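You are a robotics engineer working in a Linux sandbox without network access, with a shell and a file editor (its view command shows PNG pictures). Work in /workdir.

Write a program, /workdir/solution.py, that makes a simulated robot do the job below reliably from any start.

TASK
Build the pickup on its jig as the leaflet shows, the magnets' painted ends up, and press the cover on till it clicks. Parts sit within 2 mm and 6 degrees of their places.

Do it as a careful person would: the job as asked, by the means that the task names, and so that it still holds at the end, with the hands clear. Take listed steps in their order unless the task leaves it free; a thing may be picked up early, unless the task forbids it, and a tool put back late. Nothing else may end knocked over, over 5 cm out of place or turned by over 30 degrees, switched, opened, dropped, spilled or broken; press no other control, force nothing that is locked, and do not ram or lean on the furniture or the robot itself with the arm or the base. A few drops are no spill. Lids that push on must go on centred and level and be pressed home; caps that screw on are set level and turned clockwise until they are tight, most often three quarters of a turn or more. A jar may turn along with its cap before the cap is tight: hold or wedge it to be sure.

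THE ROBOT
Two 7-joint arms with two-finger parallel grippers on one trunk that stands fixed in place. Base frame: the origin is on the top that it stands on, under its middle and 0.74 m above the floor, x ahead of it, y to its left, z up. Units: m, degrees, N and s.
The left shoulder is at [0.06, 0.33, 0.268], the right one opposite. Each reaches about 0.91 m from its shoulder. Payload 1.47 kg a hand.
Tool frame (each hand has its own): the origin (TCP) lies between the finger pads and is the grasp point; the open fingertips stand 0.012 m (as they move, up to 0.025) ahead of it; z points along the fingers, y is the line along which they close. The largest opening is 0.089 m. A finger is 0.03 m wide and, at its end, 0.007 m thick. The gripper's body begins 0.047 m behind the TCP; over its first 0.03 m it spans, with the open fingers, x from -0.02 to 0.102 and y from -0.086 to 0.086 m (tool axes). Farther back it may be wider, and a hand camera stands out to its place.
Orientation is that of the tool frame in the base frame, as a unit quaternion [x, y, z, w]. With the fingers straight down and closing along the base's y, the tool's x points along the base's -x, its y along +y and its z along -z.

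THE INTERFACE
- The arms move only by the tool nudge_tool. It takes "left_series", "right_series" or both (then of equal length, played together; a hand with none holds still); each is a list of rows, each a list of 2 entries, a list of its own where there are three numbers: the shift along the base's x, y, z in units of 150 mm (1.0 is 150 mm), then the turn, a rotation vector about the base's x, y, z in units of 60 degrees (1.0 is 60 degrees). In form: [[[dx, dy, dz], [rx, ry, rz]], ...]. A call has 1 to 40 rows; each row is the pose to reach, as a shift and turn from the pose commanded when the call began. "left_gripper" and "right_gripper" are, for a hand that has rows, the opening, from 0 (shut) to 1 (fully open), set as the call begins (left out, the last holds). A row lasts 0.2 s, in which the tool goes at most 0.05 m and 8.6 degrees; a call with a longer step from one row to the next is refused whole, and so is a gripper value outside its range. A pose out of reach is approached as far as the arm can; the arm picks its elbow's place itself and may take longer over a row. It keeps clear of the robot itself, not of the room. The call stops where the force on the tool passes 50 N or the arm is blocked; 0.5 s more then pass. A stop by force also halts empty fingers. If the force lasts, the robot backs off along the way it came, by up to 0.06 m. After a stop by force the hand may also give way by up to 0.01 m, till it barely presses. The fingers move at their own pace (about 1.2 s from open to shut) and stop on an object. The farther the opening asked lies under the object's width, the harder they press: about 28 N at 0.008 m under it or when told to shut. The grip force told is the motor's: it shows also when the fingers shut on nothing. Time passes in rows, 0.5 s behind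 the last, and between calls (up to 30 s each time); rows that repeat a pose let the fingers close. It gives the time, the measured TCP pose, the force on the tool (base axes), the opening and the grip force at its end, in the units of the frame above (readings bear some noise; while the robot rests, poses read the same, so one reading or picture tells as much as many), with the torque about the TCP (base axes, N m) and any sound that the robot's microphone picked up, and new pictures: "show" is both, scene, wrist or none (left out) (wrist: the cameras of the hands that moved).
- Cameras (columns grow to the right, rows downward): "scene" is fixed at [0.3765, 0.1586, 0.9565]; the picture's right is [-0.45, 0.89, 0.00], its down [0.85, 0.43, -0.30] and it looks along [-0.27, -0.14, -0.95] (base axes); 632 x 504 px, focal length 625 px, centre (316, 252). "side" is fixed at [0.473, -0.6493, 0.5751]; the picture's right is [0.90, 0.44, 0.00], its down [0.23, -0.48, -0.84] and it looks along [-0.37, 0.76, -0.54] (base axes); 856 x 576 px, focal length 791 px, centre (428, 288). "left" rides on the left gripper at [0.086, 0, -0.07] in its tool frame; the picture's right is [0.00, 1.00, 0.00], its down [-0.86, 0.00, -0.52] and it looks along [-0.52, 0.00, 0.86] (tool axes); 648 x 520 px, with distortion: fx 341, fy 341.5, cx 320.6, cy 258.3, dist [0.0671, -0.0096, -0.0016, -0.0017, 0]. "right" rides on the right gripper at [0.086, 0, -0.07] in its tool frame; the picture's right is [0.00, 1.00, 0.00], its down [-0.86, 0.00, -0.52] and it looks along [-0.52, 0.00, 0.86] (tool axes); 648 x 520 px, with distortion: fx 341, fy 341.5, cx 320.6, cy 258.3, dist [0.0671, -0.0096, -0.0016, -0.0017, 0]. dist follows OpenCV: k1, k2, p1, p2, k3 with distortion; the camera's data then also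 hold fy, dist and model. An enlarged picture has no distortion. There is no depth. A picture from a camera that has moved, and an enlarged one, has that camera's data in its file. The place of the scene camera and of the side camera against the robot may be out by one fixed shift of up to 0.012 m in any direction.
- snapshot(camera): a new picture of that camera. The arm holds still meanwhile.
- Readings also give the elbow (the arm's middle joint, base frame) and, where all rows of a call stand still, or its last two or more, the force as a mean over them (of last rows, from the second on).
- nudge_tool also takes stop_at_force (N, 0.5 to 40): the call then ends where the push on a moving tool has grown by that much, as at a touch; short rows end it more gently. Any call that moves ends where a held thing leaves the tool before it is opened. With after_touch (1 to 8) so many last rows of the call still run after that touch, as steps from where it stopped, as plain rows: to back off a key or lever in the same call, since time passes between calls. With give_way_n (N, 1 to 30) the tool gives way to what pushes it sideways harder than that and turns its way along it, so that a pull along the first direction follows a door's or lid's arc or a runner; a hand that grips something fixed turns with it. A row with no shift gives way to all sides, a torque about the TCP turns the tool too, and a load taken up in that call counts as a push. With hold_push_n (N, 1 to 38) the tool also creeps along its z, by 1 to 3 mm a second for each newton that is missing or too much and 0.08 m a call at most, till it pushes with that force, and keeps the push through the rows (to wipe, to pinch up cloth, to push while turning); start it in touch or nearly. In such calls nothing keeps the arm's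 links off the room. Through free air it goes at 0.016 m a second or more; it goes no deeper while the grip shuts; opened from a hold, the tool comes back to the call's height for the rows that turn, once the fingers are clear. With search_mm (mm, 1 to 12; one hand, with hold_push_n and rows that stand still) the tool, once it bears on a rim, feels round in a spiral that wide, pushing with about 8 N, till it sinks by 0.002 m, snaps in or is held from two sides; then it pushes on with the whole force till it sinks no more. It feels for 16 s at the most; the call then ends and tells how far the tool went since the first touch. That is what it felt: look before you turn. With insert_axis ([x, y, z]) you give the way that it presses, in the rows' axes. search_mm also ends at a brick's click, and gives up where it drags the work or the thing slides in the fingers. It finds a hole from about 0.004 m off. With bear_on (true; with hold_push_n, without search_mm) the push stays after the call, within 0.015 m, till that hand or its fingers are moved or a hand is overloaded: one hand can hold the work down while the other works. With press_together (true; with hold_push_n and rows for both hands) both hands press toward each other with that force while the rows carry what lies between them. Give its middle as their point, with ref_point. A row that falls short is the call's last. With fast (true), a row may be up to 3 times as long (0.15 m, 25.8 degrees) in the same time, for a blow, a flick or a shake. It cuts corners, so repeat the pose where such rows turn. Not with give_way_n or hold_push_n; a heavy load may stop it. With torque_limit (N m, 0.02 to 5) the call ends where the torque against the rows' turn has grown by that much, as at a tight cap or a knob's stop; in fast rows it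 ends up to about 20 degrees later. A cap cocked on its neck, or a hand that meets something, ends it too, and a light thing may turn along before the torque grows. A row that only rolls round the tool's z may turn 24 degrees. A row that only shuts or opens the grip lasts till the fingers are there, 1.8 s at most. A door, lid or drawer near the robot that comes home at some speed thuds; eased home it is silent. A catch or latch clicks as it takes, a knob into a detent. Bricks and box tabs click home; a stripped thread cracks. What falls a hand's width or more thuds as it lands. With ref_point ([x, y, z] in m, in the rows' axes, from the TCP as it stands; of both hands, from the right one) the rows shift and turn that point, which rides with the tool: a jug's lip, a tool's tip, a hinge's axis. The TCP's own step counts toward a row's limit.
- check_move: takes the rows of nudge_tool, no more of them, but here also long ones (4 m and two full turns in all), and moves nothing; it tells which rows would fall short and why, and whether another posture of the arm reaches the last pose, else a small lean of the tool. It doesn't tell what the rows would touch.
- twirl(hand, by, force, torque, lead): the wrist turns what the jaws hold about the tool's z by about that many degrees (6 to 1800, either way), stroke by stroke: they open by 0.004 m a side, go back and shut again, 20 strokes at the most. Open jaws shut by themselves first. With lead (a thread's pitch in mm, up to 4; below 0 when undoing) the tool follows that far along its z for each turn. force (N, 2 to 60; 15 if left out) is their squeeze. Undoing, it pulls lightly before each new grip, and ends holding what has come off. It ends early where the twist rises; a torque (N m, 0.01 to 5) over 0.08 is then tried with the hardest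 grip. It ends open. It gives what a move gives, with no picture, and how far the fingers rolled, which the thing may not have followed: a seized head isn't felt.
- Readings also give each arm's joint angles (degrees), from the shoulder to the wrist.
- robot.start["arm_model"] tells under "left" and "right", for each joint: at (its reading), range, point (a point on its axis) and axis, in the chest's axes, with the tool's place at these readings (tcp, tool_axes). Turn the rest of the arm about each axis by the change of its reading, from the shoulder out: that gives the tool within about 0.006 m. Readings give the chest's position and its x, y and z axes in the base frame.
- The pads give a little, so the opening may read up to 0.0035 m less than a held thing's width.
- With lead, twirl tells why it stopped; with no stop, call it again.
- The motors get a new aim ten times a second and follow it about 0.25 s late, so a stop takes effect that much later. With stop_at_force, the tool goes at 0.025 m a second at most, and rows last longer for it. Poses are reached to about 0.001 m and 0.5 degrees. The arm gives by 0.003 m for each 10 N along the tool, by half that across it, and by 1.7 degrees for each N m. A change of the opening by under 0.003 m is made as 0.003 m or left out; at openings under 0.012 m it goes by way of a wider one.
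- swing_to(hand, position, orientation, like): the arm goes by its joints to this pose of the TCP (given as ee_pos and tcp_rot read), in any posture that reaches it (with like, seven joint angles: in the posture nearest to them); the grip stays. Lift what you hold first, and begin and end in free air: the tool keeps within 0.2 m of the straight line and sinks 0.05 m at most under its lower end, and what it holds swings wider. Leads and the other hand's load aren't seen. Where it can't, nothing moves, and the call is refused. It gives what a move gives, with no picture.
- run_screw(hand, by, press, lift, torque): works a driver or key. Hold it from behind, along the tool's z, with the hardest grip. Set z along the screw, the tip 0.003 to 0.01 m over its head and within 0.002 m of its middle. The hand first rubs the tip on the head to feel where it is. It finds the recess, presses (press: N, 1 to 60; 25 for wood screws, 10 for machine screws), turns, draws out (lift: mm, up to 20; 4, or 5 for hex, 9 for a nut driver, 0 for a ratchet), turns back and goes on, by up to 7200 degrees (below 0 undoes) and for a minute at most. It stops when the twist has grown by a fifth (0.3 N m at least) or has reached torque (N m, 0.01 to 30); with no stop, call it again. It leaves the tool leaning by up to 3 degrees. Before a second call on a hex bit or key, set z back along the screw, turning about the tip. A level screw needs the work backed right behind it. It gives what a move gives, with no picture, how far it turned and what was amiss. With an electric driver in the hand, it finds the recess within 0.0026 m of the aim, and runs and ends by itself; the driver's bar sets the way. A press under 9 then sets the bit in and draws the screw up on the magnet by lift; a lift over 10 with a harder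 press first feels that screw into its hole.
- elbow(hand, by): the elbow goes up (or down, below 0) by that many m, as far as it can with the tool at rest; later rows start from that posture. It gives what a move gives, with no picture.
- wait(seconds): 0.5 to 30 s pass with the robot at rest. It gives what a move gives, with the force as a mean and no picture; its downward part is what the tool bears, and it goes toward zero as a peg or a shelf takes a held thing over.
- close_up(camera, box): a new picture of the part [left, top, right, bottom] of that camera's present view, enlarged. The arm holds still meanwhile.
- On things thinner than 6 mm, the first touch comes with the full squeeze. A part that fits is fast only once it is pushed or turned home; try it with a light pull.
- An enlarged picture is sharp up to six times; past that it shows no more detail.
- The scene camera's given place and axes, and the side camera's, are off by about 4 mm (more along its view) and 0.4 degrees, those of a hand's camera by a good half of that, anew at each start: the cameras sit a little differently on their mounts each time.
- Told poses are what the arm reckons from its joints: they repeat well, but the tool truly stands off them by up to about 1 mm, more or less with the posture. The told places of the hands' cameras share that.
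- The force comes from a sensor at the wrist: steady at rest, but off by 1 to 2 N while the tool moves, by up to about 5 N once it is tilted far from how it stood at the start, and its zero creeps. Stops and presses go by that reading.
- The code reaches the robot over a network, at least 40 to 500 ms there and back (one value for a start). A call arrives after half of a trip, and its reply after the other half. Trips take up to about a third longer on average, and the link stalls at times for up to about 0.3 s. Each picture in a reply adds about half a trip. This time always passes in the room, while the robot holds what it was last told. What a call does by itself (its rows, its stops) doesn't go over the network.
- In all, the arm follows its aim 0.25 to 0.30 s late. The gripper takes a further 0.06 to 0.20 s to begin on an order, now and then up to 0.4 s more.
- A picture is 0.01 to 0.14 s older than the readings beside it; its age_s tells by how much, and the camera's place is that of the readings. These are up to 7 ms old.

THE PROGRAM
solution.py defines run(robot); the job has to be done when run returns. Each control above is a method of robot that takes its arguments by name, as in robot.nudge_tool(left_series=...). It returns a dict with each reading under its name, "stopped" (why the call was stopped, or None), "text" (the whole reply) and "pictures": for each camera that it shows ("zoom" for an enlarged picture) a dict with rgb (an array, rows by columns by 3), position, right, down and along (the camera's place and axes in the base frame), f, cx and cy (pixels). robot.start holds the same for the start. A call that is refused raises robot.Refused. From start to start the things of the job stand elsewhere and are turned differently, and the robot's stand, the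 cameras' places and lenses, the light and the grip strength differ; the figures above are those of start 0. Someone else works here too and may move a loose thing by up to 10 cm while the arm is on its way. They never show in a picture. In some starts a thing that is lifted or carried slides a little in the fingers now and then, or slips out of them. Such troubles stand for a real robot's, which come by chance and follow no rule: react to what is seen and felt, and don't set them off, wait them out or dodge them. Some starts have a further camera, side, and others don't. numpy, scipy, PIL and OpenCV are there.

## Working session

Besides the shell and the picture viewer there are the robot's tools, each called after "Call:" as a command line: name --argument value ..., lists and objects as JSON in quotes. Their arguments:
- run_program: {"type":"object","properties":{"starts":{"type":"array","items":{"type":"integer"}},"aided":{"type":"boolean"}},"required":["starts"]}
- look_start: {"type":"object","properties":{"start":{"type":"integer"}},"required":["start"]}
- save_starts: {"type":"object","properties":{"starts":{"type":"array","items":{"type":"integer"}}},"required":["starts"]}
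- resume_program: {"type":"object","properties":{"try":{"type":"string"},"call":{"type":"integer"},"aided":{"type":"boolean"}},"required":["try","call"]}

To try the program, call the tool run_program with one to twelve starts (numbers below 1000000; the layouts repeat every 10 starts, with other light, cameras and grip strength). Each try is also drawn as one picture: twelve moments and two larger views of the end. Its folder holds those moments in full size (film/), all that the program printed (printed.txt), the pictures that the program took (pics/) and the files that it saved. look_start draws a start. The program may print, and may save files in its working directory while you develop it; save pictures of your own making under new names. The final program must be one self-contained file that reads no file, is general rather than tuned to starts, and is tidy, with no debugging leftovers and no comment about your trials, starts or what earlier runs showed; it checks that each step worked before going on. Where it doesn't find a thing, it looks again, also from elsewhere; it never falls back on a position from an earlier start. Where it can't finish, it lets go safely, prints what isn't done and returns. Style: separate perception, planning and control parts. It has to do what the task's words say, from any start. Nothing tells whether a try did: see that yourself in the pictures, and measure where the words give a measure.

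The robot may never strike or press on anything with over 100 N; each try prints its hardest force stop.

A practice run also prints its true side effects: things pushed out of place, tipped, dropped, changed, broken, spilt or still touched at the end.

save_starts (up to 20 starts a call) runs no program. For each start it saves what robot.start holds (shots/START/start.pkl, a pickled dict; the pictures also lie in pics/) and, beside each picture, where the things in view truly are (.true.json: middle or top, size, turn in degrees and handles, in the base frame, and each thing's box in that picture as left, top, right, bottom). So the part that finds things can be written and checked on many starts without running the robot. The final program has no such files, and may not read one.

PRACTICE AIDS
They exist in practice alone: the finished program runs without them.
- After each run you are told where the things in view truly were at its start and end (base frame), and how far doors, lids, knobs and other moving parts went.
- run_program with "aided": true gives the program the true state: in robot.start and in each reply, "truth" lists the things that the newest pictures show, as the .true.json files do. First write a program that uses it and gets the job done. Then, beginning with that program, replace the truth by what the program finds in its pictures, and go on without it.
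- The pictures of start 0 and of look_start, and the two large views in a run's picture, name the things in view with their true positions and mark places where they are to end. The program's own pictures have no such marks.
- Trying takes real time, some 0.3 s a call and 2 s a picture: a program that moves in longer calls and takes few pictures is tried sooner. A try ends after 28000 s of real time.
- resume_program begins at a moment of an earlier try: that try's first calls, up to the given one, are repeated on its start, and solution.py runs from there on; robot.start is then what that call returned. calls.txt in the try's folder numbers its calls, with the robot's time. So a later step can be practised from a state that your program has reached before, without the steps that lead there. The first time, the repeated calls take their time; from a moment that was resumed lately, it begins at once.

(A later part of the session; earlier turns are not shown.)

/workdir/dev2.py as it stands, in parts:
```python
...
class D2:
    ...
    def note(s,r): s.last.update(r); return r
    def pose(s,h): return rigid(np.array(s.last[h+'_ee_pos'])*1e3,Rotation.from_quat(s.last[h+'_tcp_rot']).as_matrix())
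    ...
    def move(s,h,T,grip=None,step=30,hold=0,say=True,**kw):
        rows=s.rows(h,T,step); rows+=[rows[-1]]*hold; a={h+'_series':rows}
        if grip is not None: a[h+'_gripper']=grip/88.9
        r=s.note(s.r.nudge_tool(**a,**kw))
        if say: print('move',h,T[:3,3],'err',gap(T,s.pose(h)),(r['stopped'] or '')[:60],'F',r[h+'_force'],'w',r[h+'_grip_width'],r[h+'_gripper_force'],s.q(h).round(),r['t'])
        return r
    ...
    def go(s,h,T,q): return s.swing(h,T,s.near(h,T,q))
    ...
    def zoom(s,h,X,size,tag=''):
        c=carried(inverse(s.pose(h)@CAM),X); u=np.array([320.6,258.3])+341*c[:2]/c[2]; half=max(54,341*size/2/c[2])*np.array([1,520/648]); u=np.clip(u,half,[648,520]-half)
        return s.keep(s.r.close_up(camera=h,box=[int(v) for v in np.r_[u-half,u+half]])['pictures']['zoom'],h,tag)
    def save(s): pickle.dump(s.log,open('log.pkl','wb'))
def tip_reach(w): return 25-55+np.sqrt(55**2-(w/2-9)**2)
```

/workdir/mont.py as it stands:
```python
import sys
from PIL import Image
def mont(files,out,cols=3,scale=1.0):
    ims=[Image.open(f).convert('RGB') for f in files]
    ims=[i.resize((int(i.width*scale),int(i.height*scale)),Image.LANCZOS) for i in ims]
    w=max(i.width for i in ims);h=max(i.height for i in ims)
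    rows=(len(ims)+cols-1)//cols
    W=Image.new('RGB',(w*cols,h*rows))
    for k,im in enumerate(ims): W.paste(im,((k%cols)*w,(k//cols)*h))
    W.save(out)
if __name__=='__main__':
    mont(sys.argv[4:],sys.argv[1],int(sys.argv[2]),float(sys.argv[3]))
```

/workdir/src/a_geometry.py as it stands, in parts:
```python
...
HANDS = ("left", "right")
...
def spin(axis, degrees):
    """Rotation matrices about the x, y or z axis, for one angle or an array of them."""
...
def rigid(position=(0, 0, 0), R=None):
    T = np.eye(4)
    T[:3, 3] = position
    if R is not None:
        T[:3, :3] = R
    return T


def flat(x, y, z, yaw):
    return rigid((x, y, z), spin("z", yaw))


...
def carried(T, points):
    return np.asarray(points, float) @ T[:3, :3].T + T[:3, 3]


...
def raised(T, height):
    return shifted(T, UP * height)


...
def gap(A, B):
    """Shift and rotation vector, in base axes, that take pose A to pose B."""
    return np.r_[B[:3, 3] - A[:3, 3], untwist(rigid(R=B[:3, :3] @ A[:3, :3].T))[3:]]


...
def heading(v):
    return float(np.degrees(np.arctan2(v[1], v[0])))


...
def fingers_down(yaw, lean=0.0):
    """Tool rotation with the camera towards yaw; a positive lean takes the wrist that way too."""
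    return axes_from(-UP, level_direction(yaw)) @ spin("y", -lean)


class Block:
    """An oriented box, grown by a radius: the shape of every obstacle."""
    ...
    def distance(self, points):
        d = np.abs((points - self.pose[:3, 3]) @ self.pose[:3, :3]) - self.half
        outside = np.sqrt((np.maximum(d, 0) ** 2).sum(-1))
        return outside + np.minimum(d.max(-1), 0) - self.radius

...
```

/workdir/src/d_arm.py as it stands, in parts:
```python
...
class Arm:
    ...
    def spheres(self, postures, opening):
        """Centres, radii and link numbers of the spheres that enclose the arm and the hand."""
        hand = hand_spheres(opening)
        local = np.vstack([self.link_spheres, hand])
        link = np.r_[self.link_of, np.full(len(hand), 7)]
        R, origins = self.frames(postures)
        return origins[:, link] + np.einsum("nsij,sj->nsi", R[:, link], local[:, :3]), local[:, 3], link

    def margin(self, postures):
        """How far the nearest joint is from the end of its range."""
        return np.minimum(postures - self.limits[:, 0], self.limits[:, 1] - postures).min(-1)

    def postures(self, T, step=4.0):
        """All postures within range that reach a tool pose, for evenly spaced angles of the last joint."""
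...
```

View /workdir/start0/pics/000_side.png

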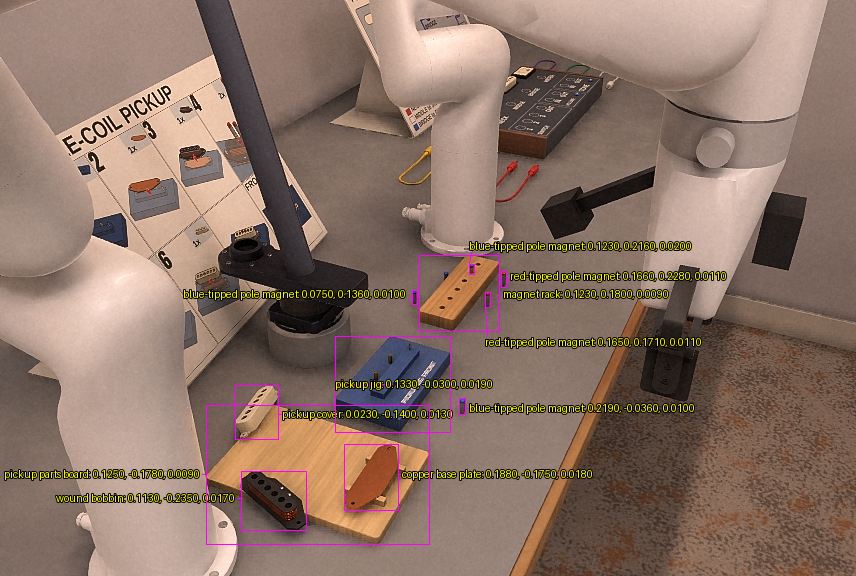

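```bash
cd /workdir; python3 - <<'E'
import pickle
q=pickle.load(open('q2.pkl','rb'))
for k in q: print(k,q[k].round(2))
E
cat > exp5.py <<'E'
def raw(d,h,v,hold=0,**kw):
    rows=[[list(np.array(v[:3])/150),list(np.array(v[3:] or [0,0,0])/60)]]*(1+hold)
    return d.note(d.r.nudge_tool(**{h+'_series':rows},**kw))
def run(robot):
    d=D2(robot); N=[60,0,0,140,0,50,0]
    d.go('left',rigid((300,330,330),fingers_down(90)),[0,-20,0,140,0,70,0])
    h='right'
    T=rigid((167,30,110),fingers_down(90)); d.go(h,T,N); d.move(h,T,grip=10)
    for ax in(0,1):
      for step,n in((0.2,10),(-0.2,10),(0.5,4),(-0.5,4)):
        P0=d.pose(h); out=[]
        for k in range(n):
            v=[0,0,0]; v[ax]=step; raw(d,h,v); out.append(gap(P0,d.pose(h))[:3])
        print(ax,step,'\n',np.array(out).T)
    P0=d.pose(h); out=[]
    for k in range(8): raw(d,h,[0,0,0]); out.append(gap(P0,d.pose(h))[:3])
    print('zero\n',np.array(out).T)
    for step in(-2,2):
        P0=d.pose(h); out=[]
        for k in range(12): raw(d,h,[0,0,step]); out.append(gap(P0,d.pose(h))-[0,0,step*(k+1),0,0,0])
        print('z',step,'\n',np.array(out).T)
E
cat src/a_geometry.py src/d_arm.py dev2.py exp5.py > solution.py
```

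```text
he [ 0.74 -0.12 -3.72  0.12 -0.18 -0.03]
jig [167.1   29.84  -1.01 -89.93]
base [130.28  80.11  19.38]
ped [87.93 16.5  27.71 -1.58]
post [17.06 14.6  31.93  1.58]
pin [39.12 38.42  0.56]
plate [112.75 178.96  18.53 -92.28]
bobbin [176.63 176.23   8.43 -92.27]
cover [ 2.8428e+02  1.2574e+02 -2.3000e-01 -1.1931e+02]
out [ 20.14 -19.14  44.26  -5.06   5.    36.14  11.11]
out2 [ 20.64 -19.61  44.87  -5.4    4.77  36.23  11.25]
pl [1.000e-02 3.919e+01 1.930e+00]
bb [ 0.79 39.34  1.78 15.59 67.4  16.25 10.45  3.25]
cv [ 1.72 39.23  1.91 14.05 71.69 20.15 10.48  3.45  7.97]
```

Call:
run_program --starts '[14]'

```text
start 14: the program ran to its end; ended at 106 s after 91 calls; force stops 0; side effects: none; picture: runs/007_start14/film.png
truly, at the start (base frame, m): copper base plate middle [0.108, 0.179, 0.018], turned -92.0 degrees; wound bobbin middle [0.172, 0.177, 0.017], turned -92.0 degrees; blue-tipped pole magnet middle [0.082, 0.063, 0.01], turned 96.0 degrees; blue-tipped pole magnet middle [0.177, -0.192, 0.02], turned 90.0 degrees; red-tipped pole magnet middle [0.223, -0.13, 0.011], turned 86.0 degrees; red-tipped pole magnet middle [0.142, -0.16, 0.011], turned -116.0 degrees; blue-tipped pole magnet middle [0.212, -0.185, 0.01], turned 80.0 degrees; blue-tipped pole magnet middle [0.22, -0.225, 0.01], turned -120.0 degrees; pickup cover middle [0.284, 0.126, 0.007], turned -119.0 degrees; pickup leaflet middle [0.483, 0.055, 0.133], turned -94.0 degrees; magnet rack middle [0.177, -0.18, 0.009], turned -90.0 degrees; pickup parts board middle [0.171, 0.177, 0.009], turned -92.0 degrees; pickup jig middle [0.167, 0.03, 0.019], turned -90.0 degrees; yellow patch lead middle [0.403, -0.516, 0.003]; blue patch lead middle [0.321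, -0.516, 0.003]
truly, at the end (base frame, m): copper base plate middle [0.108, 0.179, 0.018], turned -92.0 degrees; wound bobbin middle [0.172, 0.177, 0.017], turned -92.0 degrees; blue-tipped pole magnet middle [0.082, 0.063, 0.01], turned 96.0 degrees; blue-tipped pole magnet middle [0.177, -0.192, 0.02], turned 90.0 degrees; red-tipped pole magnet middle [0.223, -0.13, 0.011], turned 86.0 degrees; red-tipped pole magnet middle [0.142, -0.16, 0.011], turned -116.0 degrees; blue-tipped pole magnet middle [0.212, -0.185, 0.01], turned 80.0 degrees; blue-tipped pole magnet middle [0.22, -0.225, 0.01], turned -120.0 degrees; pickup cover middle [0.284, 0.126, 0.007], turned -119.0 degrees; pickup jig middle [0.167, 0.03, 0.019], turned -90.0 degrees; pickup parts board middle [0.171, 0.177, 0.009], turned -92.0 degrees; magnet rack middle [0.177, -0.18, 0.009], turned -90.0 degrees; pickup leaflet middle [0.483, 0.055, 0.133], turned -94.0 degrees
swing left [300. 330. 330.] err [-0.5  -0.2  -0.2   0.16 -0.   -0.08] None [ -0. -47.   0. 138.   0.  89.  90.] [ -2. -47.   1. 138.   1.  89.  89.] 5.8 5.8
swing right [167.  30. 110.] err [-0.5   0.1  -0.3  -0.   -0.16  0.  ] None [ 70.  -7.   3. 146.   1.  41. -17.] [ 69.  -7.   5. 146.   1.  41. -17.] 9.2 4.1
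move right [167.  30. 110.] err [0.7 0.2 0.2 0.  0.  0. ]  F [0.1, -0.2, -0.4] w 0.0092 0.1 [ 69.  -7.   4. 146.   1.  41. -17.] 10.9
0 0.2 
 [[ 0.   0.   0.   0.   1.   0.9  0.9  0.9  0.9  2. ]
 [ 0.   0.   0.   0.  -0.3 -0.2 -0.2 -0.2 -0.2 -0.5]
 [ 0.   0.   0.   0.  -0.1 -0.1 -0.1 -0.1 -0.1 -0.3]]
0 -0.2 
 [[-0.1 -1.  -1.  -1.  -1.  -1.  -1.  -2.1 -2.  -2. ]
 [ 0.   0.2  0.2  0.2  0.2  0.2  0.2  0.5  0.5  0.5]
 [ 0.   0.1  0.1  0.1  0.1  0.1  0.1  0.1  0.2  0.2]]
0 0.5 
 [[ 0.   1.2  1.1  2. ]
 [ 0.   0.   0.  -0.2]
 [ 0.  -0.3 -0.3 -0.2]]
0 -0.5 
 [[-1.  -0.9 -2.1 -2. ]
 [ 0.1  0.   0.1  0.1]
 [-0.2 -0.1 -0.2 -0.2]]
1 0.2 
 [[ 0.   0.   0.   0.   0.   0.3  0.4  0.4  0.4  0.4]
 [ 0.   0.   0.   0.   0.   1.3  1.3  1.3  1.3  1.3]
 [ 0.   0.   0.   0.   0.  -0.1 -0.1 -0.1 -0.1 -0.1]]
1 -0.2 
 [[ 0.   0.   0.   0.   0.   0.  -0.5 -0.5 -0.5 -0.5]
 [ 0.   0.   0.   0.   0.   0.  -1.2 -1.1 -1.1 -1.1]
 [ 0.   0.   0.   0.   0.   0.   1.   1.1  1.1  1.1]]
1 0.5 
 [[0.  0.  0.2 0.2]
 [0.  0.  1.  1. ]
 [0.  0.  0.  0. ]]
1 -0.5 
 [[ 0.1  0.1 -0.1 -0.1]
 [ 0.   0.  -1.  -1. ]
 [ 0.   0.   0.   0. ]]
zero
 [[0. 0. 0. 0. 0. 0. 0. 0.]
 [0. 0. 0. 0. 0. 0. 0. 0.]
 [0. 0. 0. 0. 0. 0. 0. 0.]]
z -2 
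 [[-0.1   0.    0.   -0.1  -0.1  -0.2   0.   -0.1  -0.2  -0.2  -0.2  -0.1 ]
 [ 0.    0.1  -0.1   0.   -0.3  -0.4  -0.3  -0.3  -0.3  -0.4  -0.3  -0.1 ]
 [-0.2  -0.3  -0.5  -0.1  -0.5  -0.8  -0.5  -0.8  -0.7  -0.9  -0.6  -0.6 ]
 [ 0.    0.    0.    0.    0.    0.    0.    0.    0.    0.    0.    0.  ]
 [ 0.16  0.16  0.16  0.16  0.16  0.16  0.    0.    0.16  0.16  0.16  0.  ]
 [ 0.    0.    0.    0.    0.    0.    0.    0.    0.    0.    0.    0.  ]]
z 2 
 [[-0.2  -0.1  -0.2  -0.1  -0.2  -0.3  -0.4  -0.4  -0.4  -0.5  -0.3  -0.3 ]
 [-0.2  -0.2  -0.3  -0.7  -0.6  -0.2  -0.2  -0.2  -0.2  -0.2  -0.2  -0.1 ]
 [-0.1   0.2   0.    0.   -0.2  -0.2  -0.1   0.    0.   -0.1  -0.3  -0.1 ]
 [ 0.    0.08  0.08  0.08  0.    0.    0.08  0.08  0.08  0.08  0.08  0.08]
 [ 0.    0.08  0.08  0.08  0.16  0.    0.08  0.08  0.08  0.08  0.08  0.08]
 [ 0.    0.    0.    0.    0.    0.    0.    0.    0.    0.    0.    0.  ]]
```

```bash
cd /workdir; cat > dev3.py <<'E'
class D3(D2):
    def __init__(s,robot):
        super().__init__(robot); s.cmd={h:s.pose(h) for h in HANDS}
    def rows(s,h,T,step=30):
        g=gap(s.cmd[h],T); n=int(max(1,np.ceil(np.linalg.norm(g[:3])/step),np.ceil(np.linalg.norm(g[3:])/7.5)))
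        return [[list(g[:3]*k/n/150),list(g[3:]*k/n/60)] for k in range(1,n+1)]
    def move(s,h,T,grip=None,step=30,hold=0,say=True,text=False,**kw):
        rows=s.rows(h,T,step); rows+=[rows[-1]]*hold; a={h+'_series':rows}
        if grip is not None: a[h+'_gripper']=grip/88.9
        r=s.note(s.r.nudge_tool(**a,**kw))
        s.cmd[h]=s.pose(h) if (r['stopped'] or 'hold_push_n' in kw or 'give_way_n' in kw) else T
        if say: print('move',h[0],T[:3,3].round(1),'err',gap(T,s.pose(h)).round(1),(r['stopped'] or '')[:70],'F',r[h+'_force'],'w',r[h+'_grip_width'],r[h+'_gripper_force'],r['t'],[l for l in r['text'].split('\n') if 'ound' in l or 'click' in l],{k:v for k,v in r.items() if 'ound' in k})
        if text: print(r['text'])
        return r
    def swing(s,h,T,like):
        ok=super().swing(h,T,like)
        if ok: s.cmd[h]=T
        return ok
    def grip(s,h,w): return s.move(h,s.cmd[h],grip=w)
    def up(s,h,z,**kw): return s.move(h,raised(s.cmd[h],z),**kw)
    def truth(s,*names):
        r=s.r.snapshot(camera='scene')
        T=r.get('truth',[]); T=T['things'] if isinstance(T,dict) else T
        for t in T:
            if any(n in t['name'] for n in names): print('   T',t['name'],t.get('centre'),t.get('yaw'),t.get('tilt'),t.get('foot_top_z'))
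E
cat > exp6.py <<'E'
def run(robot):
    d=D3(robot); N=[60,0,0,140,0,50,0]
    d.go('left',rigid((300,330,330),fingers_down(90)),[0,-20,0,140,0,70,0])
    h='right'; J=flat(167.05,29.9,0,-90)
    def tool(P,y,tipz,w):
        p=carried(P,(0,y,0)); return rigid((p[0],p[1],tipz+tip_reach(w)),fingers_down(heading(-P[:3,0])))
    G=tool(flat(112.75,178.96,0,-92.28),-4,15.5,30)
    d.go(h,raised(G,60),N); d.move(h,raised(G,25),grip=42); d.zoom(h,(112,179,18),130,'pre')
    d.move(h,G,step=10); d.grip(h,0); d.zoom(h,(112,179,18),130,'held'); d.up(h,50); d.zoom(h,(112,179,68),130,'lift')
    G=tool(J,-4,32,30); d.move(h,raised(G,40)); d.move(h,raised(G,10)); d.zoom(h,(167,30,35),130,'over'); 
    d.move(h,G,step=2,stop_at_force=3); d.zoom(h,(167,30,35),130,'down'); d.truth('plate')
    d.up(h,-6,step=1,stop_at_force=3,text=True); d.zoom(h,(167,30,35),130,'down2'); d.truth('plate')
    d.grip(h,38); d.up(h,30); d.zoom(h,(167,30,35),130,'placed'); d.truth('plate')
    G=tool(flat(176.63,176.23,0,-92.27),0,14,16)
    d.move(h,raised(G,50),grip=30); d.move(h,G,step=10); d.grip(h,0); d.zoom(h,(176,176,18),130,'held'); d.up(h,50); d.zoom(h,(176,176,68),130,'lift')
    G=tool(J,0,34,16); d.move(h,raised(G,30)); d.move(h,raised(G,12)); d.zoom(h,(167,30,45),130,'over')
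    d.move(h,raised(G,-2),step=2,stop_at_force=5); d.zoom(h,(167,30,35),130,'down')
    d.grip(h,26); d.up(h,30); d.zoom(h,(167,30,35),130,'placed'); d.truth('plate','bobbin')
    d.save()
E
cat src/a_geometry.py src/d_arm.py dev2.py dev3.py exp6.py > solution.py
```

```text
(no output)
```

Call:
run_program --starts '[14]' --aided true

```text
start 14: the program ran to its end; ended at 49 s after 37 calls; force stops 0; side effects: none; picture: runs/008_start14/film.png
truly, at the start (base frame, m): copper base plate middle [0.108, 0.179, 0.018], turned -92.0 degrees; wound bobbin middle [0.172, 0.177, 0.017], turned -92.0 degrees; blue-tipped pole magnet middle [0.082, 0.063, 0.01], turned 96.0 degrees; blue-tipped pole magnet middle [0.177, -0.192, 0.02], turned 90.0 degrees; red-tipped pole magnet middle [0.223, -0.13, 0.011], turned 86.0 degrees; red-tipped pole magnet middle [0.142, -0.16, 0.011], turned -116.0 degrees; blue-tipped pole magnet middle [0.212, -0.185, 0.01], turned 80.0 degrees; blue-tipped pole magnet middle [0.22, -0.225, 0.01], turned -120.0 degrees; pickup cover middle [0.284, 0.126, 0.007], turned -119.0 degrees; pickup leaflet middle [0.483, 0.055, 0.133], turned -94.0 degrees; magnet rack middle [0.177, -0.18, 0.009], turned -90.0 degrees; pickup parts board middle [0.171, 0.177, 0.009], turned -92.0 degrees; pickup jig middle [0.167, 0.03, 0.019], turned -90.0 degrees; yellow patch lead middle [0.403, -0.516, 0.003]; blue patch lead middle [0.321, -0.516, 0.003]
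truly, at the end (base frame, m): copper base plate middle [0.108, 0.179, 0.018], turned -92.0 degrees; wound bobbin middle [0.189, 0.178, 0.017], turned -89.0 degrees; blue-tipped pole magnet middle [0.082, 0.063, 0.01], turned 96.0 degrees; blue-tipped pole magnet middle [0.177, -0.192, 0.02], turned 90.0 degrees; red-tipped pole magnet middle [0.223, -0.13, 0.011], turned 86.0 degrees; red-tipped pole magnet middle [0.142, -0.16, 0.011], turned -116.0 degrees; blue-tipped pole magnet middle [0.212, -0.185, 0.01], turned 80.0 degrees; blue-tipped pole magnet middle [0.22, -0.225, 0.01], turned -120.0 degrees; pickup cover middle [0.284, 0.126, 0.007], turned -119.0 degrees; pickup jig middle [0.167, 0.03, 0.019], turned -90.0 degrees; pickup parts board middle [0.171, 0.177, 0.009], turned -92.0 degrees; magnet rack middle [0.177, -0.18, 0.009], turned -90.0 degrees; pickup leaflet middle [0.483, 0.055, 0.133], turned -94.0 degrees
.2 -0.   2.4]  F [0.1, -0.3, 0.1] w 0.0 20.3 22.4 [] {}
   T copper base plate [0.108, 0.179, 0.018] -92.0 0 [0.017, 0.019]
move r [163.   29.9  50.7] err [ 8.2 -9.2  5.3 -0.2 -0.   2.4]  F [0.1, 0.2, 0.1] w 0.0 20.6 25.5 [] {}
t: 25.5
left_ee_pos: [0.2997, 0.3298, 0.3301]
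left_tcp_rot: [0.706, 0.708, 0.001, -0.001]
left_force: [0.0, -0.1, 0.1]
left_ft_torque: [0.01, 0.0, 0.0]
left_grip_width: 0.0888
left_gripper_force: 0.0
left_joint angles: [-2.1, -47.4, 1.4, 138.3, 0.9, 89.0, 89.0]
left_elbow: [-0.1199, 0.322, 0.505]
right_ee_pos: [0.1713, 0.0207, 0.056]
right_tcp_rot: [0.692, 0.722, -0.001, 0.001]
right_force: [0.1, 0.2, 0.1]
right_ft_torque: [-0.03, 0.01, 0.01]
right_grip_width: 0.0
right_gripper_force: 20.6
right_joint angles: [92.4, 0.4, -19.9, 149.6, 0.2, 30.3, -20.1]
right_elbow: [0.076, -0.2778, 0.5611]
right joints allow a turn about the tool's z of: [190.0, -150.0]
chest position: [-0.0, 0.0001, 0.2678]
chest axes: [[1.0, 0.0, 0.0], [0.0, 1.0, 0.0], [0.0, 0.0, 1.0]]
   T copper base plate [0.108, 0.179, 0.018] -92.0 0 [0.017, 0.019]
move r [163.   29.9  50.7] err [ 8.1 -9.2  4.5 -0.2 -0.   2.4]  F [0.2, -0.4, -0.3] w 0.038 0.1 28.2 [] {}
move r [163.   29.9  80.7] err [ 7.9 -9.9  4.   0.   0.   2.3]  F [0.3, -0.3, 0.0] w 0.038 0.1 29.5 [] {}
   T copper base plate [0.108, 0.179, 0.018] -92.0 0 [0.017, 0.019]
move r [176.6 176.2  89. ] err [ 7.7 -9.4  4.3  0.   0.2  2.4]  F [0.2, -0.4, -0.2] w 0.03 0.1 32.4 [] {}
move r [176.6 176.2  39. ] err [ 7.5 -8.   8.6  0.1  0.2  2.4]  F [-0.6, 0.1, 6.4] w 0.0304 1.0 34.3 [] {}
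move r [176.6 176.2  39. ] err [ 8.1 -8.3  9.5  0.2 -0.3  2.4] stopped in row 1 (right hand): the held thing left the tool; the comma F [0.2, -0.9, 2.2] w 0.0 20.4 36.4 [] {}
move r [184.7 167.9  98.5] err [ 0.7  0.3  0.   0.1 -0.1 -0.1]  F [0.3, -0.6, 0.0] w 0.0 20.7 38.2 [] {}
move r [167.   29.9  89. ] err [-0.6 -0.3 -0.3  0.6 -0.4  0.2]  F [0.3, -0.9, -0.2] w 0.0 20.6 40.5 [] {}
move r [167.   29.9  71. ] err [ 0.1  0.3 -0.3  0.2 -0.2  0.1]  F [0.0, -0.3, 0.0] w 0.0 20.5 41.6 [] {}
move r [167.   29.9  57. ] err [ 0.2  0.2 -0.5  0.2 -0.2  0.1]  F [0.2, -0.6, -0.2] w 0.0 20.4 44.4 [] {}
move r [167.   29.9  57. ] err [ 0.3  0.3 -0.3  0.4  0.2  0.2]  F [-0.1, -0.7, -0.2] w 0.0261 0.1 46.4 [] {}
move r [167.   29.9  87. ] err [ 0.1  0.2 -0.2  0.5  0.2  0.2]  F [0.0, -0.4, -0.2] w 0.0261 0.2 47.5 [] {}
   T copper base plate [0.108, 0.179, 0.018] -92.0 0 [0.017, 0.019]
   T wound bobbin [0.189, 0.178, 0.017] -89.0 0 [0.009, 0.024]
```

```bash
cd /workdir; cut -c1-260 runs/008_start14/printed.txt | head -14; grep -n "" runs/008_start14/calls.txt | cut -c1-200 | head -12
```

```text
swing left [300. 330. 330.] err [-0.4  -0.2   0.3   0.16 -0.   -0.16] None [ -0. -47.   0. 138.   0.  89.  90.] [ -2. -47.   1. 138.   1.  89.  89.] 5.8 5.4
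REFUSED right [108.75 179.12 100.17] [ 84.  17.   1. 117.  -0.  45.  -3.] it found no way there; nothing moved 1.1
move r [108.8 179.1  65.2] err [ 7.6 -8.9  4.6 -0.3  0.   2.4]  F [0.0, -0.2, -0.1] w 0.0422 0.1 10.6 [] {}
move r [108.8 179.1  40.2] err [ 8.6 -9.6  4.6 -0.2  0.   2.4]  F [-0.1, -0.4, -0.1] w 0.0422 0.0 12.7 [] {}
move r [108.8 179.1  40.2] err [ 8.6 -9.6  4.8 -0.2  0.   2.4]  F [-0.2, -0.4, -0.2] w 0.0 20.1 14.3 [] {}
move r [108.8 179.1  90.2] err [ 8.4 -9.2  4.5 -0.2  0.   2.4]  F [0.3, -0.4, -0.3] w 0.0 19.8 16.1 [] {}
move r [163.   29.9  96.7] err [ 7.9 -9.9  4.8 -0.   0.2  2.4]  F [0.3, -0.5, -0.1] w 0.0 20.4 18.7 [] {}
move r [163.   29.9  66.7] err [ 8.2 -9.2  4.8 -0.3 -0.   2.4]  F [0.4, -0.6, -0.1] w 0.0 20.0 19.8 [] {}
move r [163.   29.9  56.7] err [ 8.1 -9.4  4.8 -0.2 -0.   2.4]  F [0.1, -0.3, 0.1] w 0.0 20.3 22.4 [] {}
   T copper base plate [0.108, 0.179, 0.018] -92.0 0 [0.017, 0.019]
move r [163.   29.9  50.7] err [ 8.2 -9.2  5.3 -0.2 -0.   2.4]  F [0.1, 0.2, 0.1] w 0.0 20.6 25.5 [] {}
t: 25.5
left_ee_pos: [0.2997, 0.3298, 0.3301]
left_tcp_rot: [0.706, 0.708, 0.001, -0.001]
1:1 5.8 s swing_to
2:2 10.6 s nudge_tool
3:3 11.0 s close_up
4:4 12.7 s nudge_tool
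5:5 14.3 s nudge_tool
6:6 14.7 s close_up
7:7 16.1 s nudge_tool
8:8 16.4 s close_up
9:9 18.7 s nudge_tool
10:10 19.8 s nudge_tool
11:11 20.1 s close_up
12:12 22.4 s nudge_tool
```

```bash
cd /workdir; ls runs/008_start14 runs/008_start14/film; python3 mont.py pics/a.png 2 0.8 runs/008_start14/film/$(ls runs/008_start14/film | sed -n 3p) runs/008_start14/film/$(ls runs/008_start14/film | sed -n 4p) runs/008_start14/pics/003_zoom.png runs/008_start14/pics/006_zoom.png
```

```text
runs/008_start14:
calls.txt
film
film.png
log.pkl
pics
printed.txt
solution.py

runs/008_start14/film:
00_0s.png
01_6s.png
02_11s.png
03_16s.png
04_22s.png
05_23s.png
06_30s.png
07_36s.png
08_42s.png
09_48s.png
10_48s.png
11_49s.pngTraceback (most recent call last):
  File "/workdir/mont.py", line 12, in <module>
    mont(sys.argv[4:],sys.argv[1],int(sys.argv[2]),float(sys.argv[3]))
    ~~~~^^^^^^^^^^^^^^^^^^^^^^^^^^^^^^^^^^^^^^^^^^^^^^^^^^^^^^^^^^^^^^
  File "/workdir/mont.py", line 4, in mont
    ims=[Image.open(f).convert('RGB') for f in files]
         ~~~~~~~~~~^^^
    fp = builtins.open(filename, "rb")
FileNotFoundError: [Errno 2] No such file or directory: 'runs/008_start14/pics/003_zoom.png'
```

View /workdir/pics/a.png

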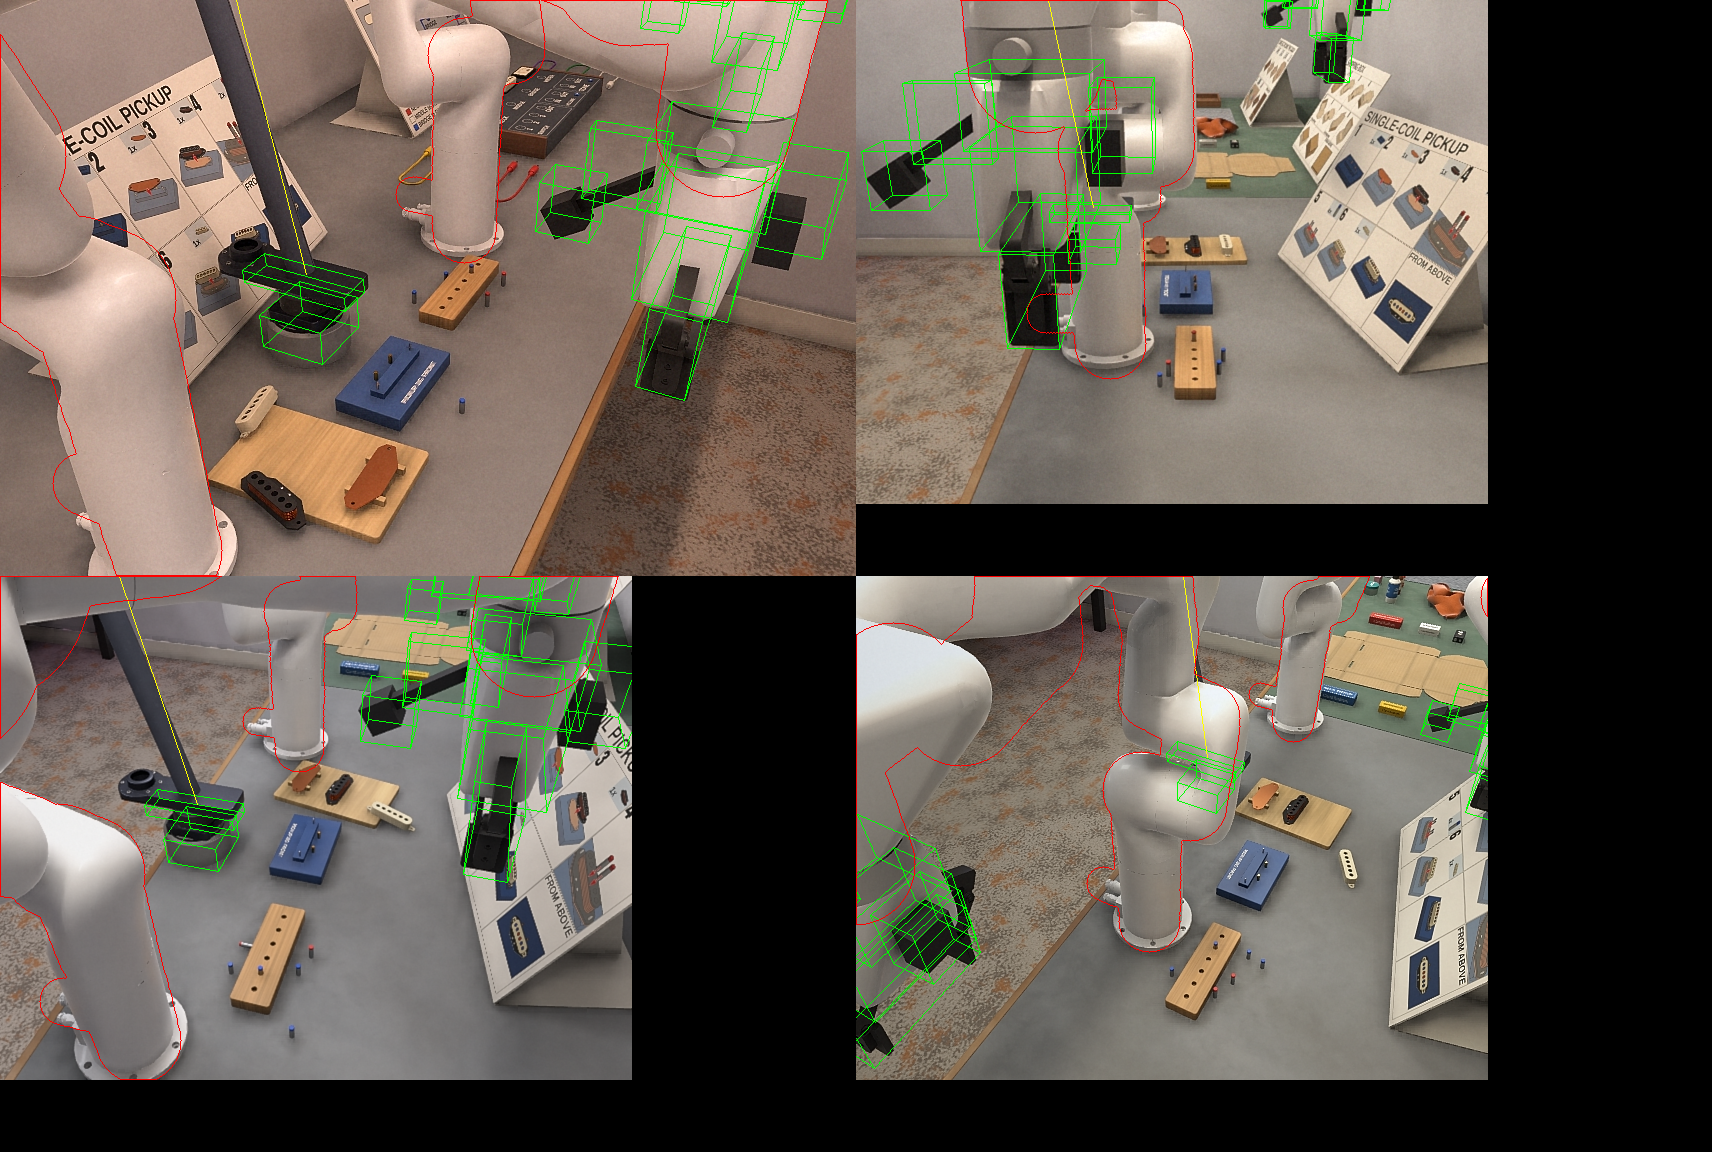

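```bash
cd /workdir; python3 - <<'E'
import pickle
S=pickle.load(open('shots/4/start.pkl','rb'))
print(S['arm_model']['right']['range']); print(S['arm_model']['left']['range'])
E
cat >> dev3.py <<'E'
POST=[Block(np.eye(4),(0,0,0),(0,0,60),45),Block(np.eye(4),(-115,-25,92),(71,25,112)),Block(rigid((-15,0,110),spin('y',-14)),(0,0,0),(0,0,700),20)]
PARKQ=np.array([160,0,110,115,0,65,0.])
def clear(d,h,Q,w=20):
    A=d.A; C,r,l=A[h].spheres(Q,w); o='left' if h=='right' else 'right'
    O,ro,lo=A[o].spheres(d.q(o),0); far=l>=4
    dd=(np.linalg.norm(C[:,far,None]-O[0],axis=-1)-r[far,None]-ro).min((1,2))
    a,b=l>=5,l<=2
    s=(np.linalg.norm(C[:,a,None]-C[:,None,b],axis=-1)-r[a,None]-r[b]).min((1,2))
    p=np.min([(B.distance(C[:,l>=2])-r[l>=2]).min(1) for B in POST],0)
    return np.minimum(np.minimum(dd,s),p)
def best(d,h,T):
    Q=d.A[h].postures(T,3); 
    if not len(Q): return None,1e9
    c=clear(d,h,Q); m=d.A[h].margin(Q)
    cost=3*np.maximum(0,40-c)+4*np.maximum(0,20-m)+0.1*np.abs(Q[:,[2,4]]).sum(1)+0.02*np.abs(Q-d.q(h)).sum(1)
    i=cost.argmin(); print('  best',h,Q[i].round(),c[i].round(),m[i].round()); return Q[i],cost[i]
def goto(d,h,T,up=50):
    q,_=best(d,h,T); H=raised(T,up); Q=d.A[h].postures(H,1); return d.swing(h,H,Q[np.abs(Q-q).sum(1).argmin()])
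def park(d,h):
    return d.swing(h,d.A[h].tool(PARKQ),PARKQ)
E
python3 - <<'E'
import re
s=open('/workdir/exp6.py').read()
s=s.replace("d.go('left',rigid((300,330,330),fingers_down(90)),[0,-20,0,140,0,70,0])","park(d,'left')")
s=s.replace("heading(-P[:3,0])","heading(P[:3,0])").replace("d.go(h,raised(G,60),N)","goto(d,h,G)")
s=s.replace("G=tool(J,-4,32,30); d.move(h,raised(G,40));","G=tool(J,-4,32,30); goto(d,h,G,40);")
s=s.replace("d.move(h,raised(G,50),grip=30);","goto(d,h,G); d.grip(h,30);").replace("G=tool(J,0,34,16); d.move(h,raised(G,30));","G=tool(J,0,34,16); goto(d,h,G,30);")
open('/workdir/exp6.py','w').write(s)
E
cat src/a_geometry.py src/d_arm.py dev2.py dev3.py exp6.py > solution.py
```

```text
[[-175.0, 175.0], [-116.0, 118.0], [-175.0, 175.0], [-3.0, 181.0], [-175.0, 175.0], [-95.0, 178.0], [-175.0, 175.0]]
[[-175.0, 175.0], [-116.0, 118.0], [-175.0, 175.0], [-3.0, 181.0], [-175.0, 175.0], [-95.0, 178.0], [-175.0, 175.0]]
```

Call:
run_program --starts '[14]' --aided true

```text
start 14: the program ran to its end; ended at 44 s after 38 calls; force stops 0; side effects: none; picture: runs/009_start14/film.png
truly, at the start (base frame, m): copper base plate middle [0.108, 0.179, 0.018], turned -92.0 degrees; wound bobbin middle [0.172, 0.177, 0.017], turned -92.0 degrees; blue-tipped pole magnet middle [0.082, 0.063, 0.01], turned 96.0 degrees; blue-tipped pole magnet middle [0.177, -0.192, 0.02], turned 90.0 degrees; red-tipped pole magnet middle [0.223, -0.13, 0.011], turned 86.0 degrees; red-tipped pole magnet middle [0.142, -0.16, 0.011], turned -116.0 degrees; blue-tipped pole magnet middle [0.212, -0.185, 0.01], turned 80.0 degrees; blue-tipped pole magnet middle [0.22, -0.225, 0.01], turned -120.0 degrees; pickup cover middle [0.284,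 0.126, 0.007], turned -119.0 degrees; pickup leaflet middle [0.483, 0.055, 0.133], turned -94.0 degrees; magnet rack middle [0.177, -0.18, 0.009], turned -90.0 degrees; pickup parts board middle [0.171, 0.177, 0.009], turned -92.0 degrees; pickup jig middle [0.167, 0.03, 0.019], turned -90.0 degrees; yellow patch lead middle [0.403, -0.516, 0.003]; blue patch lead middle [0.321, -0.516, 0.003]
truly, at the end (base frame, m): copper base plate middle [0.163, 0.03, 0.028], turned -90.0 degrees; wound bobbin middle [0.219, 0.186, 0.017], turned -87.0 degrees; blue-tipped pole magnet middle [0.082, 0.063, 0.01], turned 96.0 degrees; blue-tipped pole magnet middle [0.177, -0.192, 0.02], turned 90.0 degrees; red-tipped pole magnet middle [0.223, -0.13, 0.011], turned 86.0 degrees; red-tipped pole magnet middle [0.142, -0.16, 0.011], turned -116.0 degrees; blue-tipped pole magnet middle [0.212, -0.185, 0.01], turned 80.0 degrees; blue-tipped pole magnet middle [0.22, -0.225, 0.01], turned -120.0 degrees; pickup cover middle [0.284, 0.126, 0.007], turned -119.0 degrees; pickup jig middle [0.167, 0.03, 0.019], turned -90.0 degrees; pickup parts board middle [0.171, 0.177, 0.009], turned -92.0 degrees; magnet rack middle [0.177, -0.18, 0.009], turned -90.0 degrees; pickup leaflet middle [0.483, 0.055, 0.133], turned -94.0 degrees
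8.4, -155.3]
left_elbow: [0.0279, 0.373, 0.561]
right_ee_pos: [0.1633, 0.0299, 0.0549]
right_tcp_rot: [0.708, -0.706, 0.0, 0.001]
right_force: [0.1, -0.7, 0.4]
right_ft_torque: [0.07, -0.02, 0.01]
right_grip_width: 0.03
right_gripper_force: 27.6
right_joint angles: [-15.0, 44.1, 86.8, 143.4, -60.2, 53.3, -153.2]
right_elbow: [0.2729, -0.3329, 0.4758]
right joints allow a turn about the tool's z of: [360.0, -30.0]
chest position: [-0.0, 0.0001, 0.2678]
chest axes: [[1.0, 0.0, 0.0], [0.0, 1.0, 0.0], [0.0, 0.0, 1.0]]
stopped in row 5 (right hand): the force on the tool changed by as much as was asked; the commanded pose now lies on the row's line, as far along as the tool got
   T copper base plate [0.163, 0.03, 0.033] -90.0 0 [0.032, 0.034]
move r [163.3  29.9  54.9] err [ 0.   0.  -0.1 -0.  -0.  -0.2]  F [0.0, -0.3, 0.0] w 0.038 0.1 22.6 [] {}
move r [163.3  29.9  84.9] err [ 0.  -0.3  0.3  0.1 -0.1  0. ]  F [-0.2, -0.4, -0.1] w 0.038 0.0 23.9 [] {}
   T copper base plate [0.163, 0.03, 0.028] -90.0 0 [0.028, 0.029]
  best right [  18.   53.   68.  113.  -60.   59. -153.] 84.0 22.0
swing right [176.63 176.23  88.99] err [-0.33 -0.03  0.01 -0.08  0.08  0.16] None [  14.   52.   76.  112.  -57.   66. -154.] [  15.   51.   75.  112.  -56.   65. -155.] 26.7 2.3
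move r [176.6 176.2  89. ] err [-0.   0.6 -0.1  0.   0.   0.2]  F [0.3, 0.1, -0.2] w 0.03 0.0 28.0 [] {}
move r [176.6 176.2  39. ] err [-0.2 -0.2 -0.7  0.   0.   0.2]  F [0.4, -0.6, -0.1] w 0.03 0.0 29.9 [] {}
move r [176.6 176.2  39. ] err [-0.1 -0.3 -0.5  0.   0.   0.2]  F [0.5, -0.6, -0.2] w 0.0 22.8 31.6 [] {}
move r [176.6 176.2  89. ] err [-0.1 -0.4  0.7  0.1  0.1  0.2]  F [0.2, -0.4, 0.1] w 0.0 22.9 33.5 [] {}
  best right [ -16.   46.   88.  143.  -61.   55. -153.] 33.0 22.0
swing right [167.05  29.9   88.99] err [-0.75 -0.8   0.51  0.08  0.08 -0.  ] None [ -20.   46.   95.  143.  -57.   59. -155.] [ -20.   46.   95.  143.  -57.   59. -155.] 35.9 2.3
move r [167.   29.9  71. ] err [ 0.1 -0.1  0.1 -0.1  0.1 -0. ]  F [0.4, -0.1, -0.7] w 0.0 22.3 37.2 [] {}
move r [167.   29.9  57. ] err [-0.1  0.2  0.2 -0.1  0.1 -0. ]  F [0.0, 0.1, -0.1] w 0.0 22.5 39.9 [] {}
move r [167.   29.9  57. ] err [-0.1  0.2  0.3 -0.   0.2 -0. ]  F [0.1, 0.0, -0.1] w 0.0261 0.1 41.9 [] {}
move r [167.   29.9  87. ] err [-0.4 -0.5 -0.2  0.1  0.2 -0. ]  F [0.3, -0.3, -0.1] w 0.0261 0.2 43.0 [] {}
   T copper base plate [0.163, 0.03, 0.028] -90.0 0 [0.028, 0.029]
   T wound bobbin [0.219, 0.186, 0.017] -87.0 0 [0.009, 0.024]
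```

```bash
cd /workdir; grep -E "^(move|swing|REF|  )" runs/009_start14/printed.txt | cut -c1-220 | head -24; ls runs/009_start14/pics | grep zoom.png
```

```text
REFUSED left [ 59.87 801.79 239.49] [160.   0. 110. 115.   0.  65.   0.] it found no way there; nothing moved 2.4
  best right [  33.   40.   55.  116.  -45.   48. -153.] 42.0 22.0
swing right [108.75 179.12  90.17] err [-0.25  0.08 -0.47  0.08 -0.24  0.34] None [  25.   40.   67.  115.  -45.   56. -153.] [  26.   40.   67.  115.  -45.   56. -153.] 3.7 3.9
move r [108.8 179.1  65.2] err [-0.2 -0.3  0.3 -0.  -0.2  0. ]  F [-0.2, -0.5, -0.3] w 0.0422 0.1 5.4 [] {}
move r [108.8 179.1  40.2] err [ 0.1  0.2 -0.2 -0.1 -0.2  0. ]  F [0.0, 0.0, 0.2] w 0.0422 0.0 7.3 [] {}
move r [108.8 179.1  40.2] err [ 0.   0.1  0.  -0.  -0.2  0. ]  F [0.1, -0.1, 0.2] w 0.03 28.1 8.8 [] {}
move r [108.8 179.1  90.2] err [-0.4 -0.1 -0.3 -0.1 -0.2  0. ]  F [0.1, -0.1, -0.2] w 0.03 28.3 10.6 [] {}
  best right [ -15.   44.   87.  144.  -60.   54. -153.] 29.0 22.0
swing right [163.05  29.9   96.67] err [-0.25 -0.3  -0.17 -0.08  0.08  0.16] None [ -21.   44.   97.  143.  -54.   59. -156.] [ -21.   45.   97.  143.  -54.   59. -156.] 13.2 3.3
move r [163.   29.9  66.7] err [-0.1 -0.2  0.1 -0.2  0.2  0.2]  F [0.2, -0.3, -0.5] w 0.03 28.1 14.3 [] {}
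move r [163.   29.9  56.7] err [ 0.2  0.1 -0.4 -0.1  0.1 -0. ]  F [-0.1, -0.7, -0.2] w 0.03 27.8 16.9 [] {}
   T copper base plate [0.163, 0.03, 0.034] -90.0 0 [0.033, 0.035]
move r [163.   29.9  50.7] err [ 0.2  0.   4.2 -0.1  0.1  0.2] stopped in row 5 (right hand): the force on the tool changed by as muc F [0.1, -0.7, 0.4] w 0.03 27.6 19.8 [] {}
   T copper base plate [0.163, 0.03, 0.033] -90.0 0 [0.032, 0.034]
move r [163.3  29.9  54.9] err [ 0.   0.  -0.1 -0.  -0.  -0.2]  F [0.0, -0.3, 0.0] w 0.038 0.1 22.6 [] {}
move r [163.3  29.9  84.9] err [ 0.  -0.3  0.3  0.1 -0.1  0. ]  F [-0.2, -0.4, -0.1] w 0.038 0.0 23.9 [] {}
   T copper base plate [0.163, 0.03, 0.028] -90.0 0 [0.028, 0.029]
  best right [  18.   53.   68.  113.  -60.   59. -153.] 84.0 22.0
swing right [176.63 176.23  88.99] err [-0.33 -0.03  0.01 -0.08  0.08  0.16] None [  14.   52.   76.  112.  -57.   66. -154.] [  15.   51.   75.  112.  -56.   65. -155.] 26.7 2.3
move r [176.6 176.2  89. ] err [-0.   0.6 -0.1  0.   0.   0.2]  F [0.3, 0.1, -0.2] w 0.03 0.0 28.0 [] {}
move r [176.6 176.2  39. ] err [-0.2 -0.2 -0.7  0.   0.   0.2]  F [0.4, -0.6, -0.1] w 0.03 0.0 29.9 [] {}
move r [176.6 176.2  39. ] err [-0.1 -0.3 -0.5  0.   0.   0.2]  F [0.5, -0.6, -0.2] w 0.0 22.8 31.6 [] {}
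move r [176.6 176.2  89. ] err [-0.1 -0.4  0.7  0.1  0.1  0.2]  F [0.2, -0.4, 0.1] w 0.0 22.9 33.5 [] {}
  best right [ -16.   46.   88.  143.  -61.   55. -153.] 33.0 22.0
005_zoom.png
008_zoom.png
011_zoom.png
014_zoom.png
017_zoom.png
020_zoom.png
024_zoom.png
031_zoom.png
033_zoom.png
037_zoom.png
039_zoom.png
043_zoom.png
```

```bash
cd /workdir; R=runs/009_start14/pics; python3 mont.py pics/a.png 3 0.8 $R/005_zoom.png $R/008_zoom.png $R/011_zoom.png $R/014_zoom.png $R/020_zoom.png $R/024_zoom.png; cat runs/009_start14/calls.txt | sed -n 18,26p
```

```text
18 22.6 s nudge_tool
19 23.9 s nudge_tool
20 24.2 s close_up
21 24.8 s snapshot
22 26.7 s swing_to
23 28.0 s nudge_tool
24 29.9 s nudge_tool
25 31.6 s nudge_tool
26 31.9 s close_up
```

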